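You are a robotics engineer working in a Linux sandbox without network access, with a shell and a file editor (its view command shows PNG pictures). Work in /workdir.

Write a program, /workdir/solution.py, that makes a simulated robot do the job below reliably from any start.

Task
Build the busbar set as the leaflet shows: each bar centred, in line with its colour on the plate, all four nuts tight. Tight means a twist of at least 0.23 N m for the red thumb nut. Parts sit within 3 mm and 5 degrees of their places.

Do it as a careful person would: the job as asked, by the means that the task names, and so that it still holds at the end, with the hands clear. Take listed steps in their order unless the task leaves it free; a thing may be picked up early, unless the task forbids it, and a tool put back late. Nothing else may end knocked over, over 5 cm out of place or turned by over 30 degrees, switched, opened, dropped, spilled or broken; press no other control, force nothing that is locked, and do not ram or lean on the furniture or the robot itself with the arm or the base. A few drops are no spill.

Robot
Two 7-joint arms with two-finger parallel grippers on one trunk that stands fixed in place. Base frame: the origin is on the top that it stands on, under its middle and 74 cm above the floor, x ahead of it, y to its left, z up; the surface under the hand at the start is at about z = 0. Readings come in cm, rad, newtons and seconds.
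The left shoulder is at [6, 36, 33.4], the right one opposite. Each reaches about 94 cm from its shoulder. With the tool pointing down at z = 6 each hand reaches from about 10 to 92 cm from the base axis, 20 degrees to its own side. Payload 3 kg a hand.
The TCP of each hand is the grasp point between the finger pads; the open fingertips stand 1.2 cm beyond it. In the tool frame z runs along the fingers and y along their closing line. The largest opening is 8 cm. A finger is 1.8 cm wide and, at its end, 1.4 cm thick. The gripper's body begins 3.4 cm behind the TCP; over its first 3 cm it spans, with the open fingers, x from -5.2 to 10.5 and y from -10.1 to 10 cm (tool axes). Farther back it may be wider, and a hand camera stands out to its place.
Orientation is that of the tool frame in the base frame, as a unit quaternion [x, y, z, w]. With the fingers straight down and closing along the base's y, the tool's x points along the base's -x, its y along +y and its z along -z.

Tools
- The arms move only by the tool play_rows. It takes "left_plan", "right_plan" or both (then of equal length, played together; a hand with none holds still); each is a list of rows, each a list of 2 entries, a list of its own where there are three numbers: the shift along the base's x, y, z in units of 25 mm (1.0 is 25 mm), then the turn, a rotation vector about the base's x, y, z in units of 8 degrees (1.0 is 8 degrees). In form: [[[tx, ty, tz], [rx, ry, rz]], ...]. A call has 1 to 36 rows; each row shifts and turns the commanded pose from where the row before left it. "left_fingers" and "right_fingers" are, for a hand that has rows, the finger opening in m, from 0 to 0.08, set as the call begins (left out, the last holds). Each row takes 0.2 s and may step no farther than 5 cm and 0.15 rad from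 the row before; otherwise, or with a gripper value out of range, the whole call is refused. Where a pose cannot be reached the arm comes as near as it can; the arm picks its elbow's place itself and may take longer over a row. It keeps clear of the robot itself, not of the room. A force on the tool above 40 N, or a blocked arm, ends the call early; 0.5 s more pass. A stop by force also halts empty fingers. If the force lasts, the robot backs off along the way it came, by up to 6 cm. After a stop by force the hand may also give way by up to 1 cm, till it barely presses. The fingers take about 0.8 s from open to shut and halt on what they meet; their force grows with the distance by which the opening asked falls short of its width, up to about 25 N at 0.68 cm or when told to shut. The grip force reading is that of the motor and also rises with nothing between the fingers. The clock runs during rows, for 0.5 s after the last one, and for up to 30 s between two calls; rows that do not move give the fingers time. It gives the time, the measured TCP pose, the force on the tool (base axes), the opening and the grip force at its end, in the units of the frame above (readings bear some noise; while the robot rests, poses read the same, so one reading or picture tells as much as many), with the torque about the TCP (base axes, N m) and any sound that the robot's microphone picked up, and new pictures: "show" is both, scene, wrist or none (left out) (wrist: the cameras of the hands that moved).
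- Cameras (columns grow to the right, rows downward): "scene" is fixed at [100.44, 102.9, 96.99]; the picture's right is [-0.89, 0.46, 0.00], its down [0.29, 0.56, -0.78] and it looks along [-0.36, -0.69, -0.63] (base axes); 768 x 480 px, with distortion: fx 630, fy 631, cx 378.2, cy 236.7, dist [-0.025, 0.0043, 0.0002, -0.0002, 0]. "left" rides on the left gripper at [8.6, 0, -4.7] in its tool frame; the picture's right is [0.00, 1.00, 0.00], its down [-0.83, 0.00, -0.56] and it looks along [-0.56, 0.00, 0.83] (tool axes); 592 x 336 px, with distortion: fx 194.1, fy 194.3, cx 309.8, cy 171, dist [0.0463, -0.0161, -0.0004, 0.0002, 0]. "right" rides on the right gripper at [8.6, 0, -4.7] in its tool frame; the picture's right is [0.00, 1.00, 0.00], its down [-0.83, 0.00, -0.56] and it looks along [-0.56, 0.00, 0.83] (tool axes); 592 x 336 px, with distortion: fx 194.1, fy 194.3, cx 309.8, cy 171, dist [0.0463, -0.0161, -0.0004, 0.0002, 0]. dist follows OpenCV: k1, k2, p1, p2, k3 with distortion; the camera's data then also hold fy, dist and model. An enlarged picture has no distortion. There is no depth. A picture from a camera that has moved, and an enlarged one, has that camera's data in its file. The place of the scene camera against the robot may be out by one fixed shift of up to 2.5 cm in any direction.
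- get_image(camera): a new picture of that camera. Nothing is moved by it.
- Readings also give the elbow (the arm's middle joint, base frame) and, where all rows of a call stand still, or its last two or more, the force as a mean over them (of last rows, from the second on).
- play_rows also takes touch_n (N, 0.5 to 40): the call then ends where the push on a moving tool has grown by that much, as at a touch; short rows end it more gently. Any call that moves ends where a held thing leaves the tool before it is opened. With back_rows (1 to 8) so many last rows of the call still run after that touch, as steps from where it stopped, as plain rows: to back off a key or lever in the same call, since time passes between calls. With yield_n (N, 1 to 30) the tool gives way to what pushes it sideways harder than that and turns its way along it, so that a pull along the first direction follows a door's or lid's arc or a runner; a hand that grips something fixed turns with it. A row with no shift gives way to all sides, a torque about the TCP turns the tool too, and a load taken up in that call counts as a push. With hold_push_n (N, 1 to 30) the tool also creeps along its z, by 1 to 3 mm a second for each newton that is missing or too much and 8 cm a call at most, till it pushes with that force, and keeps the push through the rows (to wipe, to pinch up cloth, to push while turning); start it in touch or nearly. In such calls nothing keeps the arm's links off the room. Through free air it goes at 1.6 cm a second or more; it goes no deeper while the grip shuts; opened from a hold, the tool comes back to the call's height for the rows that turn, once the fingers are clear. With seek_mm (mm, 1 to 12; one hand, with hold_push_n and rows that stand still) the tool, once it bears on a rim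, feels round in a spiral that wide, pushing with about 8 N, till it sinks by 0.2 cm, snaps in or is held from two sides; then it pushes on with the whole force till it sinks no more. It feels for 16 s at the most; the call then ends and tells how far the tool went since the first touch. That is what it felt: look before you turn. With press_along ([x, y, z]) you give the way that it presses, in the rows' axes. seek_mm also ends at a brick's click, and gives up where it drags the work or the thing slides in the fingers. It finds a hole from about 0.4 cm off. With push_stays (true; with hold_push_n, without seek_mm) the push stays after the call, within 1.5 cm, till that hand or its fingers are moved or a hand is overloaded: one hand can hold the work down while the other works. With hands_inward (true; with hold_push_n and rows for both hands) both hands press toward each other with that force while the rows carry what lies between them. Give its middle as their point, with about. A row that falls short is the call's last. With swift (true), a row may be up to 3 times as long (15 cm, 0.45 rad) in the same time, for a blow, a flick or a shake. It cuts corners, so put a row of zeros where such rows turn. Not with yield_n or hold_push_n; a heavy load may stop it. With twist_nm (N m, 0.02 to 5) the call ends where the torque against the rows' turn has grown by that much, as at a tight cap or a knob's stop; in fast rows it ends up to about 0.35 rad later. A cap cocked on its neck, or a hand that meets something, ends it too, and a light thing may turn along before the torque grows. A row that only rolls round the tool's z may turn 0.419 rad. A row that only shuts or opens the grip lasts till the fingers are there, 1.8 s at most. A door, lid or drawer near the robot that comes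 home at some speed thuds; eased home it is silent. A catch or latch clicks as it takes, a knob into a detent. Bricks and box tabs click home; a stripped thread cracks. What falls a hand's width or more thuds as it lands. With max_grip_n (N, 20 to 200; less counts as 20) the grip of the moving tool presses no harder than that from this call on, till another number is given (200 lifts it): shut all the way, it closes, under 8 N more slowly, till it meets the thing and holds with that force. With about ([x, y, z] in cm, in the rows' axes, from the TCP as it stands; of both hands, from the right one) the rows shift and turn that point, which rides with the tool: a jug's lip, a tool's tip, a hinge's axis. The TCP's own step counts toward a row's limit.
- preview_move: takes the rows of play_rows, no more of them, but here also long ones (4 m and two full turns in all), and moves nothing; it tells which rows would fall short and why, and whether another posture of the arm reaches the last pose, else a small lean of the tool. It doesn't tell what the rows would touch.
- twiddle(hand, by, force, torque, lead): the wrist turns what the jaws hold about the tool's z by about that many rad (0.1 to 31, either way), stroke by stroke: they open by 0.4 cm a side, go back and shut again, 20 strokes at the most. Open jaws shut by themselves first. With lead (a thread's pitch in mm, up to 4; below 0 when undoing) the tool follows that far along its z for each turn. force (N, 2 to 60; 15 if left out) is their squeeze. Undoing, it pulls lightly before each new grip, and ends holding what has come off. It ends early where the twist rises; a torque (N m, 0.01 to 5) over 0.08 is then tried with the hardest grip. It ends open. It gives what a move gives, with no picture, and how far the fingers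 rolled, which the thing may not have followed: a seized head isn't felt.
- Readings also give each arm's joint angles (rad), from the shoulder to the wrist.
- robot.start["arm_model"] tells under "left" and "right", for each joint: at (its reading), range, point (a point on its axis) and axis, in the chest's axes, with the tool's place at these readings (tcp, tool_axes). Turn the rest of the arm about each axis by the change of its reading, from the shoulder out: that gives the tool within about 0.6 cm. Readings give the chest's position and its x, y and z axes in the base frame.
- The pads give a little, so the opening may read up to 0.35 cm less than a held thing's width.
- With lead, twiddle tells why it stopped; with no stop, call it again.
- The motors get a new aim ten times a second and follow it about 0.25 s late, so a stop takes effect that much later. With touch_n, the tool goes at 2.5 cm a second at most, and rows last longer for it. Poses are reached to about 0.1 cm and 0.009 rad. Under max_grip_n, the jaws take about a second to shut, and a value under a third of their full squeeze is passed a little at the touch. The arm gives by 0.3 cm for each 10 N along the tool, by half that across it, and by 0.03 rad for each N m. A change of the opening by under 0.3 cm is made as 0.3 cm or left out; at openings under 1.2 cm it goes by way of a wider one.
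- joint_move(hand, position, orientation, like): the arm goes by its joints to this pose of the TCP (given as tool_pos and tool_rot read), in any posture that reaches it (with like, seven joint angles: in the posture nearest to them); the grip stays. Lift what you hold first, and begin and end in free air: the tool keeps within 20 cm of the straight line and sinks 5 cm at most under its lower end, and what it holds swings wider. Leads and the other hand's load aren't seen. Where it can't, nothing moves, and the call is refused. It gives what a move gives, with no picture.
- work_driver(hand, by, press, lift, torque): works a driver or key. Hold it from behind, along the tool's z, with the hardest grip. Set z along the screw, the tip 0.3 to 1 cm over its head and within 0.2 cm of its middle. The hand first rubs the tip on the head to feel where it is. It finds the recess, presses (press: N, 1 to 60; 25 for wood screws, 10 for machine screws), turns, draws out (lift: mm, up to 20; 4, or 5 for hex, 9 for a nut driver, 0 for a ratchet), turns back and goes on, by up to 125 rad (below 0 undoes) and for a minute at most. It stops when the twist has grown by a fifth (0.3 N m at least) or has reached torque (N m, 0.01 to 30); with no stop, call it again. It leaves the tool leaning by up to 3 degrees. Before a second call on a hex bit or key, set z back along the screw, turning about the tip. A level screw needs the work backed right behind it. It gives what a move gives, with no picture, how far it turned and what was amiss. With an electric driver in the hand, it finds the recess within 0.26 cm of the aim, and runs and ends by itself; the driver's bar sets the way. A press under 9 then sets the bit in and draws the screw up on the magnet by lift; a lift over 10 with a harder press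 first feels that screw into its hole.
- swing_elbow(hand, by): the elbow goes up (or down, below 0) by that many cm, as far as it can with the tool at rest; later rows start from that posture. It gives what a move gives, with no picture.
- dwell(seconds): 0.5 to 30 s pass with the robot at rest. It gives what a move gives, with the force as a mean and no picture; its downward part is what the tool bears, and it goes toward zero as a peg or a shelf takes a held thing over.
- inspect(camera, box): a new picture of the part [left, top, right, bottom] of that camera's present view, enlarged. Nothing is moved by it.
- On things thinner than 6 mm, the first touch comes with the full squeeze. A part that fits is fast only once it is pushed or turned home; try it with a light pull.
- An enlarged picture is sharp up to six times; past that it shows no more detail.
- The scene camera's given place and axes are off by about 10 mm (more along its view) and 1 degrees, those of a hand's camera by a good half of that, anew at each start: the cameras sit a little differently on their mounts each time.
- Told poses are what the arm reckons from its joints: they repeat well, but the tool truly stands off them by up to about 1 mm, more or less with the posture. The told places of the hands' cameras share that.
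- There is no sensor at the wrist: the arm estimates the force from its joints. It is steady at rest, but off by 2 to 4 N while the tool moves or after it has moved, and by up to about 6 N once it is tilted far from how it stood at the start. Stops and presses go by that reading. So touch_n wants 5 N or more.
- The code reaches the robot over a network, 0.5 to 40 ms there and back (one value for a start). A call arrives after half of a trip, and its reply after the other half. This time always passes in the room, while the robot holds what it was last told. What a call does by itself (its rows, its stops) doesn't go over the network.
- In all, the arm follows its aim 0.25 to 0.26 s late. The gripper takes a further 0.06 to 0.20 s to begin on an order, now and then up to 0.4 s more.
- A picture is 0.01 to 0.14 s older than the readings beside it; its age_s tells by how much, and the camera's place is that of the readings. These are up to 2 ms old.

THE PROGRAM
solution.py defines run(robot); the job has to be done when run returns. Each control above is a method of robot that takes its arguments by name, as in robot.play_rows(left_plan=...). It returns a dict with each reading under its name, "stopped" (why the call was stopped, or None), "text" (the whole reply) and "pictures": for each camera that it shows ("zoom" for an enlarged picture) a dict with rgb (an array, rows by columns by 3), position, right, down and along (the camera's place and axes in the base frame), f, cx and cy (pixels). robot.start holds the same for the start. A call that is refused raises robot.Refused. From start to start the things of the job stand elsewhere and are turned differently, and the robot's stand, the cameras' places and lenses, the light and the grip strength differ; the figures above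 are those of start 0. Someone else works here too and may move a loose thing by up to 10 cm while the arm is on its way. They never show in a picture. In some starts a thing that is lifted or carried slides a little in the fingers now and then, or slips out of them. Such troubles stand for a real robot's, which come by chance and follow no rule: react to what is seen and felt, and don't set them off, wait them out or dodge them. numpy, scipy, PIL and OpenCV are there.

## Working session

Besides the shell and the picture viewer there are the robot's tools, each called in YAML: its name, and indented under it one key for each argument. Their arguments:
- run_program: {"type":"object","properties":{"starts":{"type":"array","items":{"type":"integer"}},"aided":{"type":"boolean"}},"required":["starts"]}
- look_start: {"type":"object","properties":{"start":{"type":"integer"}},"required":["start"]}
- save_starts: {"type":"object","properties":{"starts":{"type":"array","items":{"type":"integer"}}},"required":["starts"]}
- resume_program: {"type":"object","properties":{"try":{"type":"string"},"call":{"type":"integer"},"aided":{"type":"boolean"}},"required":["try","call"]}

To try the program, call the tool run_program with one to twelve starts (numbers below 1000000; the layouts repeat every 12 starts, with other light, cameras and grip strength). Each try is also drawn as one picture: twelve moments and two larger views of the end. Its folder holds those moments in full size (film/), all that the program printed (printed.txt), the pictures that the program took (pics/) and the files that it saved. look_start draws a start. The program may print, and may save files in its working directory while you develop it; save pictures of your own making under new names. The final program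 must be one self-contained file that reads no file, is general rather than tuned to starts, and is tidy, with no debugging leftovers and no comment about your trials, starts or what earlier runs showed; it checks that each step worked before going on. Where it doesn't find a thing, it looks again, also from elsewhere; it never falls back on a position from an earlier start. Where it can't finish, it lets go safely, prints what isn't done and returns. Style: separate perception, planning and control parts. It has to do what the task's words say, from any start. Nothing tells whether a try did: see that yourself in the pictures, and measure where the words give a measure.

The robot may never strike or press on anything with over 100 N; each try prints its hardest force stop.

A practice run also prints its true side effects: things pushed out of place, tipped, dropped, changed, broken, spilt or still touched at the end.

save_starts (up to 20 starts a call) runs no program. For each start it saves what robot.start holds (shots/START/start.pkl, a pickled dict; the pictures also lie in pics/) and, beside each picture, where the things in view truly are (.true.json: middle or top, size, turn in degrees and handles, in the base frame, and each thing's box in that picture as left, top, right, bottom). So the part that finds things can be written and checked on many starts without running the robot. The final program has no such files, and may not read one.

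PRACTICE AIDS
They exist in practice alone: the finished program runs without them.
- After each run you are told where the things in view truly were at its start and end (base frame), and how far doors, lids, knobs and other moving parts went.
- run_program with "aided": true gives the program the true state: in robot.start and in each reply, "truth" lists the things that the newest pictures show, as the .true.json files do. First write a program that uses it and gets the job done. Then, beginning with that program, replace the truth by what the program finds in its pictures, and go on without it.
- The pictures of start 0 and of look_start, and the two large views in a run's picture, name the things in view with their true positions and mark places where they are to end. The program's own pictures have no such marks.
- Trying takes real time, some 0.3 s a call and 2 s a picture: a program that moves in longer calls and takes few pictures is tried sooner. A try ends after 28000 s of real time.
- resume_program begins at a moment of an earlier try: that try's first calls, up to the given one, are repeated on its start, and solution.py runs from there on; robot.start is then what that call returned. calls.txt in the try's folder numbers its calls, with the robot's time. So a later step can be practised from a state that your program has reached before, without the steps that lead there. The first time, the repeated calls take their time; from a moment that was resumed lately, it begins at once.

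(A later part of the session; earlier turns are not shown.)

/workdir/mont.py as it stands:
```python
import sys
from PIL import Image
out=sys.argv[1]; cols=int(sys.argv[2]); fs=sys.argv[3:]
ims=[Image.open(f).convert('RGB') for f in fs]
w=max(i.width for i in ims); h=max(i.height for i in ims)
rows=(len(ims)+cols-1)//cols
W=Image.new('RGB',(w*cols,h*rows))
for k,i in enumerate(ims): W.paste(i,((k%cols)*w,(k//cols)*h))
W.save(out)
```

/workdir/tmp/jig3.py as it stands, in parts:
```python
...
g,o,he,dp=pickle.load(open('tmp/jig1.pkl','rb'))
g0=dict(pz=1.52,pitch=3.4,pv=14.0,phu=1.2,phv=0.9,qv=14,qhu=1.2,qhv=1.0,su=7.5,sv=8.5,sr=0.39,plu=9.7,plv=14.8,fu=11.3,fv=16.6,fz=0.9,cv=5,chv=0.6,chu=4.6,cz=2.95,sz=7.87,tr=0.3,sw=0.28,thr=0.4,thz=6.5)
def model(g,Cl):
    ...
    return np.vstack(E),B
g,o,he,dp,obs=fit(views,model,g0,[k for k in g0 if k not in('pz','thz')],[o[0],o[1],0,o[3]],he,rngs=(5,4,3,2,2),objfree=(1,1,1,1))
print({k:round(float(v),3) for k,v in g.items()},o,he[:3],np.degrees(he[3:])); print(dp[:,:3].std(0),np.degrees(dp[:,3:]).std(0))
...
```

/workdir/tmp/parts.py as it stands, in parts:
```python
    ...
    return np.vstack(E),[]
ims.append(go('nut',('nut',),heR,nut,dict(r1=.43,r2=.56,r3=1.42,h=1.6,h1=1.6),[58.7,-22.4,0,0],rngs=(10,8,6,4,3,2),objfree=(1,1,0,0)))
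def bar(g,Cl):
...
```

View /workdir/tmp/a.png

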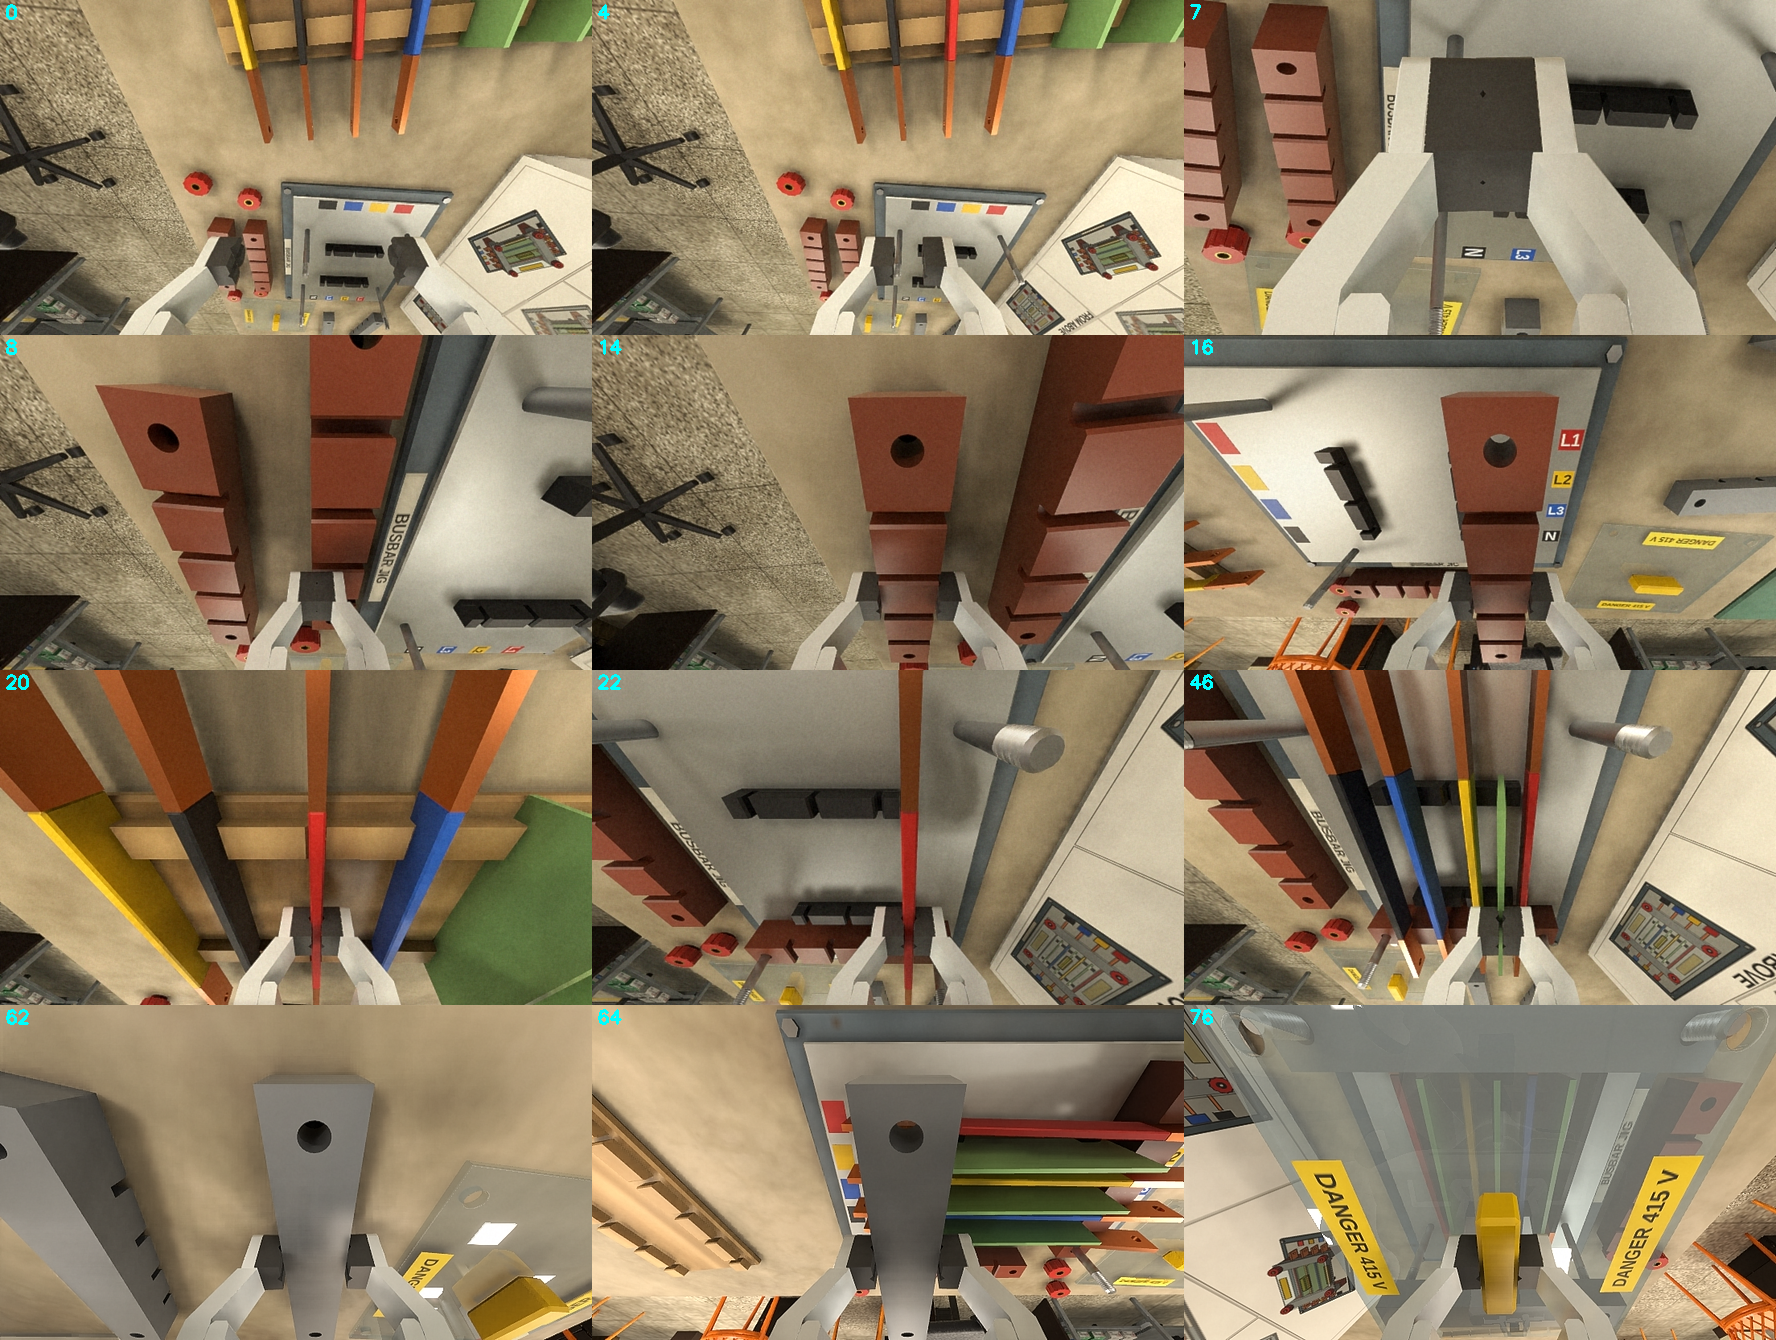

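```bash
cd /workdir
sed -e "s/qhu=1.2,qhv=1.0/qhu=1.1,qhv=1.1/; s/sz=7.87,tr=0.3/sz=8.12,tr=0.3/; s/\[o\[0\],o\[1\],0,o\[3\]\],he,rngs=(5,4,3,2,2),objfree=(1,1,1,1)/[o[0],o[1],-0.22,o[3]],he+np.r_[0,-.1,.16,0,0,0],rngs=(4,3,2,2),objfree=(1,1,0,1)/; s/plu=9.7,plv=14.8,fu=11.3,fv=16.6,fz=0.9/plu=9.6,plv=14.9,fu=11.3,fv=16.5,fz=0.82/; s/chu=4.6,cz=2.95/chu=4.5,cz=2.92/" tmp/jig3.py > tmp/jig4.py; python3 tmp/jig4.py | grep -v ^rng
sed -i 's/r1=.43,r2=.56,r3=1.42/r1=.44,r2=.56,r3=1.42/; s/\[58.7,-22.4,0,0\],rngs=(10,8,6,4,3,2)/[58.69,-22.32,0,0],rngs=(5,4,3,2)/' tmp/parts.py; python3 tmp/parts.py | grep -v ^rng
```

```text
{'pz': 1.52, 'pitch': 3.406, 'pv': 14.016, 'phu': 1.205, 'phv': 0.909, 'qv': 13.97, 'qhu': 0.793, 'qhv': 0.953, 'su': 7.507, 'sv': 8.501, 'sr': 0.385, 'plu': 9.623, 'plv': 14.921, 'fu': 11.317, 'fv': 16.524, 'fz': 0.802, 'cv': 5.001, 'chv': 0.6, 'chu': 4.503, 'cz': 2.913, 'sz': 8.165, 'tr': 0.297, 'sw': 0.275, 'thr': 0.396, 'thz': 6.5} [44.445 -7.281 -0.22  -0.075] [-0.184 -0.25  -0.379] [-0.216 -0.005 -0.016]
[0.019 0.023 0.011] [0.028 0.03  0.02 ]
[44.431 -7.331 -0.22  -0.071] [0.126 0.536 0.738] [-0.344 -0.13  -0.128]
[0.008 0.003 0.016] [0.024 0.02  0.012]
support {'hl': 8.82, 'hw': 1.408, 'h': 2.592, 'hu': 7.52, 'hr': 0.456, 'pitch': 3.384, 'sw': 0.283, 'si': 0.283, 'ch': 0.001, 'sz': 1.8} [59.503 -8.49  -0.     1.495] 85.65265478268665
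clamp {'hl': 8.787, 'hw': 1.401, 'h': 1.997, 'hu': 7.488, 'hr': 0.456, 'si': 0.289, 'sz': 0.796} [46.955 26.686 -0.     1.555] 89.06846117926672
nut {'r1': 0.429, 'r2': 0.557, 'r3': 1.387, 'h': 1.582, 'h1': 1.642} [ 58.682 -22.271   0.     -0.   ] -7.702988244187006e-07
bar {'sl': 6.755, 'sw': 0.262, 'sz': 2.714, 'hw': 0.258, 'z': 2.761, 'hl': 13.041, 'z0': 0.788} [ 47.3   -44.808  -0.      1.646] 94.33691674614053
barrier {'hl': 6.64, 'hw': 0.159, 'z': 5.2} [ 34.651 -45.696  -0.      1.646] 94.31915836389673
shroud {'hl': 10.203, 'hw': 8.807, 't': 0.376, 'kl': 3.009, 'kw': 0.806, 'kz': 2.202, 'kz0': 0.612, 'lv': 7.207, 'll': 4.508, 'lw': 1.004, 'lz': 0.431, 'su': 8.506, 'sv': 7.508, 'hr': 0.494} [60.448 20.7    0.     1.414] 80.99814933860014
```

save_starts:
  starts: [12,13,14,15,16,17,18,19,20,21,22,23]

```text
shots/12: start.pkl, pics/000_scene.true.json, pics/000_right.true.json, pics/000_left.true.json
shots/13: start.pkl, pics/000_scene.true.json, pics/000_right.true.json, pics/000_left.true.json
shots/14: start.pkl, pics/000_scene.true.json, pics/000_right.true.json, pics/000_left.true.json
shots/15: start.pkl, pics/000_scene.true.json, pics/000_right.true.json, pics/000_left.true.json
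shots/16: start.pkl, pics/000_scene.true.json, pics/000_right.true.json, pics/000_left.true.json
shots/17: start.pkl, pics/000_scene.true.json, pics/000_right.true.json, pics/000_left.true.json
shots/18: start.pkl, pics/000_scene.true.json, pics/000_right.true.json, pics/000_left.true.json
shots/19: start.pkl, pics/000_scene.true.json, pics/000_right.true.json, pics/000_left.true.json
shots/20: start.pkl, pics/000_scene.true.json, pics/000_right.true.json, pics/000_left.true.json
shots/21: start.pkl, pics/000_scene.true.json, pics/000_right.true.json, pics/000_left.true.json
shots/22: start.pkl, pics/000_scene.true.json, pics/000_right.true.json, pics/000_left.true.json
shots/23: start.pkl, pics/000_scene.true.json, pics/000_right.true.json, pics/000_left.true.json
```

```bash
cd /workdir
cat > tmp/col.py <<'EOF'
import pickle,json,numpy as np,cv2,collections
np.set_printoptions(precision=2,suppress=True,linewidth=170)
st=collections.defaultdict(list)
def pr(p,X):
    d=np.asarray(X,float)-p['position']; z=d@p['along']; x=d@p['right']/z; y=d@p['down']/z; r2=x*x+y*y; k=1+p['dist'][0]*r2+p['dist'][1]*r2*r2
    return np.stack([p['cx']+p['f']*x*k,p['cy']+p['f']*y*k],-1),z
W=[]
for s in range(24):
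    d=pickle.load(open(f'shots/{s}/start.pkl','rb'))
    for h in('left','right'):
        p=d['pictures'][h]; im=p['rgb'].astype(np.float32)
        a=np.vstack([im[305:330,135:185].reshape(-1,3),im[305:330,435:485].reshape(-1,3)])
        from scipy.spatial.transform import Rotation as R
        tp=np.array(d[h+'_tool_pos']); tR=R.from_quat(d[h+'_tool_rot']).as_matrix()
        pts=np.array([[0.9,sg*y,z] for sg in(-1,1) for y,z in[(5.3,-1.3),(5.5,-1.6),(5.7,-2.0),(5.2,-1.0),(5.8,-2.3)]])
        q,_=pr(p,pts@tR.T+tp); q=q.round().astype(int); q[:,1]=q[:,1].clip(0,335)
        w=np.median(im[q[:,1],q[:,0]],0); W.append(w)
        if s<2: print(q.T, im[q[:,1],q[:,0]].T)
        hsv=cv2.cvtColor(im*(w.mean()/w)/255,cv2.COLOR_RGB2HSV)
        T=json.load(open(f'shots/{s}/pics/000_{h}.true.json'))['things']
        for t in T+[dict(name='table',centre=[69.5,y,0],foot_top_z=[0,0],size=[1,1,1],yaw=0) for y in(-55,42)]:
            c=np.array(t['centre']); c[2]=t['foot_top_z'][1]-.2
            q,z=pr(p,c); 
            if z>50 or not(3<q[0]<588 and 3<q[1]<235): continue
            u,v=q.round().astype(int); b=hsv[v-3:v+4,u-3:u+4].reshape(-1,3).copy(); b[:,0]=(b[:,0]+60)%360-60
            n=t['name']
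            if n=='black busbar': b=b[np.argsort(b[:,2])[:6]]
            elif n=='blue busbar' or n=='phase barrier': b=b[np.argsort(-b[:,0])[:8]]
            elif n=='red busbar' or 'nut' in n: b=b[np.argsort(b[:,0])[:12]]
            elif n=='yellow busbar': b=b[np.argsort(-b[:,1]*b[:,2])[:6]]
            st[n].append(np.r_[np.median(b,0),np.median(b[:,2])/np.median(hsv[:200,:,2])])
W=np.array(W); print('white',W.min(0),W.max(0),(W/W[:,1:2]).min(0),(W/W[:,1:2]).max(0))
for n,a in st.items():
    a=np.array(a); print(n,len(a),[np.percentile(a[:,k],[2,10,50,90,98]) for k in range(4)])
EOF
python3 tmp/col.py | sed 's/array//g'; python3 mont.py tmp/a.png 3 shots/{4,5,6,9,14,19}/pics/000_left.png
```

```text
[[164 153 139 172 129 458 469 484 450 494]
 [292 302 315 283 326 292 302 315 284 326]] [[218. 187. 195. 200. 248. 247. 249. 243. 245. 244.]
 [200.  99.  88. 182. 119. 243. 245. 238. 241. 239.]
 [173.  44.  35. 158.  40. 235. 237. 230. 232. 232.]]
[[157 146 131 166 121 453 464 478 445 488]
 [292 301 315 283 326 292 301 315 283 326]] [[197. 198. 205. 195. 208. 177. 108. 229. 123. 222.]
 [198. 202. 207. 198. 210. 180. 110. 233. 124. 226.]
 [193. 195. 199. 191. 203. 178. 105. 225. 125. 222.]]
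[[165 153 139 172 129 459 470 485 451 495]
 [293 303 317 285 328 293 303 316 284 327]] [[168. 160. 153. 177. 111. 191. 182. 162. 193. 151.]
 [162. 154. 148. 171. 107. 177. 170. 152. 183. 143.]
 [145. 137. 132. 156.  96. 161. 152. 134. 168. 127.]]
[[158 147 132 166 122 454 466 480 447 490]
 [292 302 316 284 327 292 302 315 283 327]] [[208. 198. 203. 205. 199. 216. 217. 217. 218. 216.]
 [200. 192. 195. 200. 193. 211. 211. 212. 213. 212.]
 [174. 166. 169. 176. 171. 184. 184. 186. 187. 182.]]
white [138.5 101.   50.5] [243.5 233.  229.5] [0.91 1.   0.5 ] [1.56 1.   1.04]
brown support 93 [([ 7.77,  9.06, 11.39, 13.04, 50.34]), ([0.31, 0.39, 0.52, 0.6 , 0.63]), ([0.41, 0.44, 0.53, 0.58, 0.62]), ([0.71, 0.78, 0.87, 0.95, 1.01])]
red busbar 33 [([-2.33,  0.73,  2.12, 27.42, 51.53]), ([0.17, 0.39, 0.68, 0.73, 0.74]), ([0.44, 0.54, 0.7 , 0.82, 0.87]), ([0.63, 0.95, 1.21, 1.31, 1.37])]
yellow busbar 42 [([31.51, 43.74, 46.7 , 50.37, 72.84]), ([0.2 , 0.53, 0.67, 0.81, 0.91]), ([0.53, 0.64, 0.82, 0.97, 0.99]), ([0.86, 0.98, 1.47, 1.61, 1.65])]
blue busbar 30 [([ 29.49,  33.13, 236.8 , 245.7 , 248.66]), ([0.09, 0.17, 0.24, 0.38, 0.54]), ([0.29, 0.31, 0.43, 0.56, 0.66]), ([0.46, 0.52, 0.72, 0.9 , 1.05])]
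black busbar 37 [([ -1.62,  15.91,  25.61,  34.67, 121.14]), ([0.07, 0.16, 0.33, 0.46, 0.51]), ([0.09, 0.12, 0.16, 0.27, 0.42]), ([0.17, 0.2 , 0.27, 0.44, 0.7 ])]
phase barrier 60 [([ 29.71,  34.05,  87.97, 115.68, 272.61]), ([0.02, 0.2 , 0.3 , 0.45, 0.59]), ([0.21, 0.31, 0.56, 0.81, 0.84]), ([0.34, 0.57, 1.04, 1.26, 1.4 ])]
clear shroud 30 [([44.81, 46.41, 49.16, 56.74, 65.61]), ([0.26, 0.41, 0.69, 0.78, 0.83]), ([0.53, 0.79, 0.93, 1.  , 1.02]), ([0.95, 1.29, 1.56, 1.75, 1.78])]
red thumb nut 179 [([-10.37,   0.4 ,   3.95,   5.99,   7.95]), ([0.24, 0.38, 0.71, 0.76, 0.78]), ([0.39, 0.59, 0.7 , 0.82, 0.9 ]), ([0.51, 1.04, 1.17, 1.32, 1.49])]
table 50 [([ 30.24,  32.82,  36.45, 156.46, 169.59]), ([0.06, 0.11, 0.18, 0.25, 0.29]), ([0.44, 0.55, 0.67, 0.82, 0.87]), ([0.88, 0.92, 1.12, 1.29, 1.37])]
grey clamp 25 [([ 16.23,  27.51, 222.32, 231.81, 241.54]), ([0.01, 0.02, 0.07, 0.33, 0.62]), ([0.4 , 0.45, 0.6 , 0.66, 1.  ]), ([0.66, 0.78, 1.01, 1.15, 1.3 ])]
bar rest 3 [([ 32.06,  32.67,  35.7 , 185.23, 215.13]), ([0.4 , 0.41, 0.43, 0.57, 0.6 ]), ([0.36, 0.36, 0.38, 0.42, 0.43]), ([0.68, 0.69, 0.73, 0.73, 0.73])]
```

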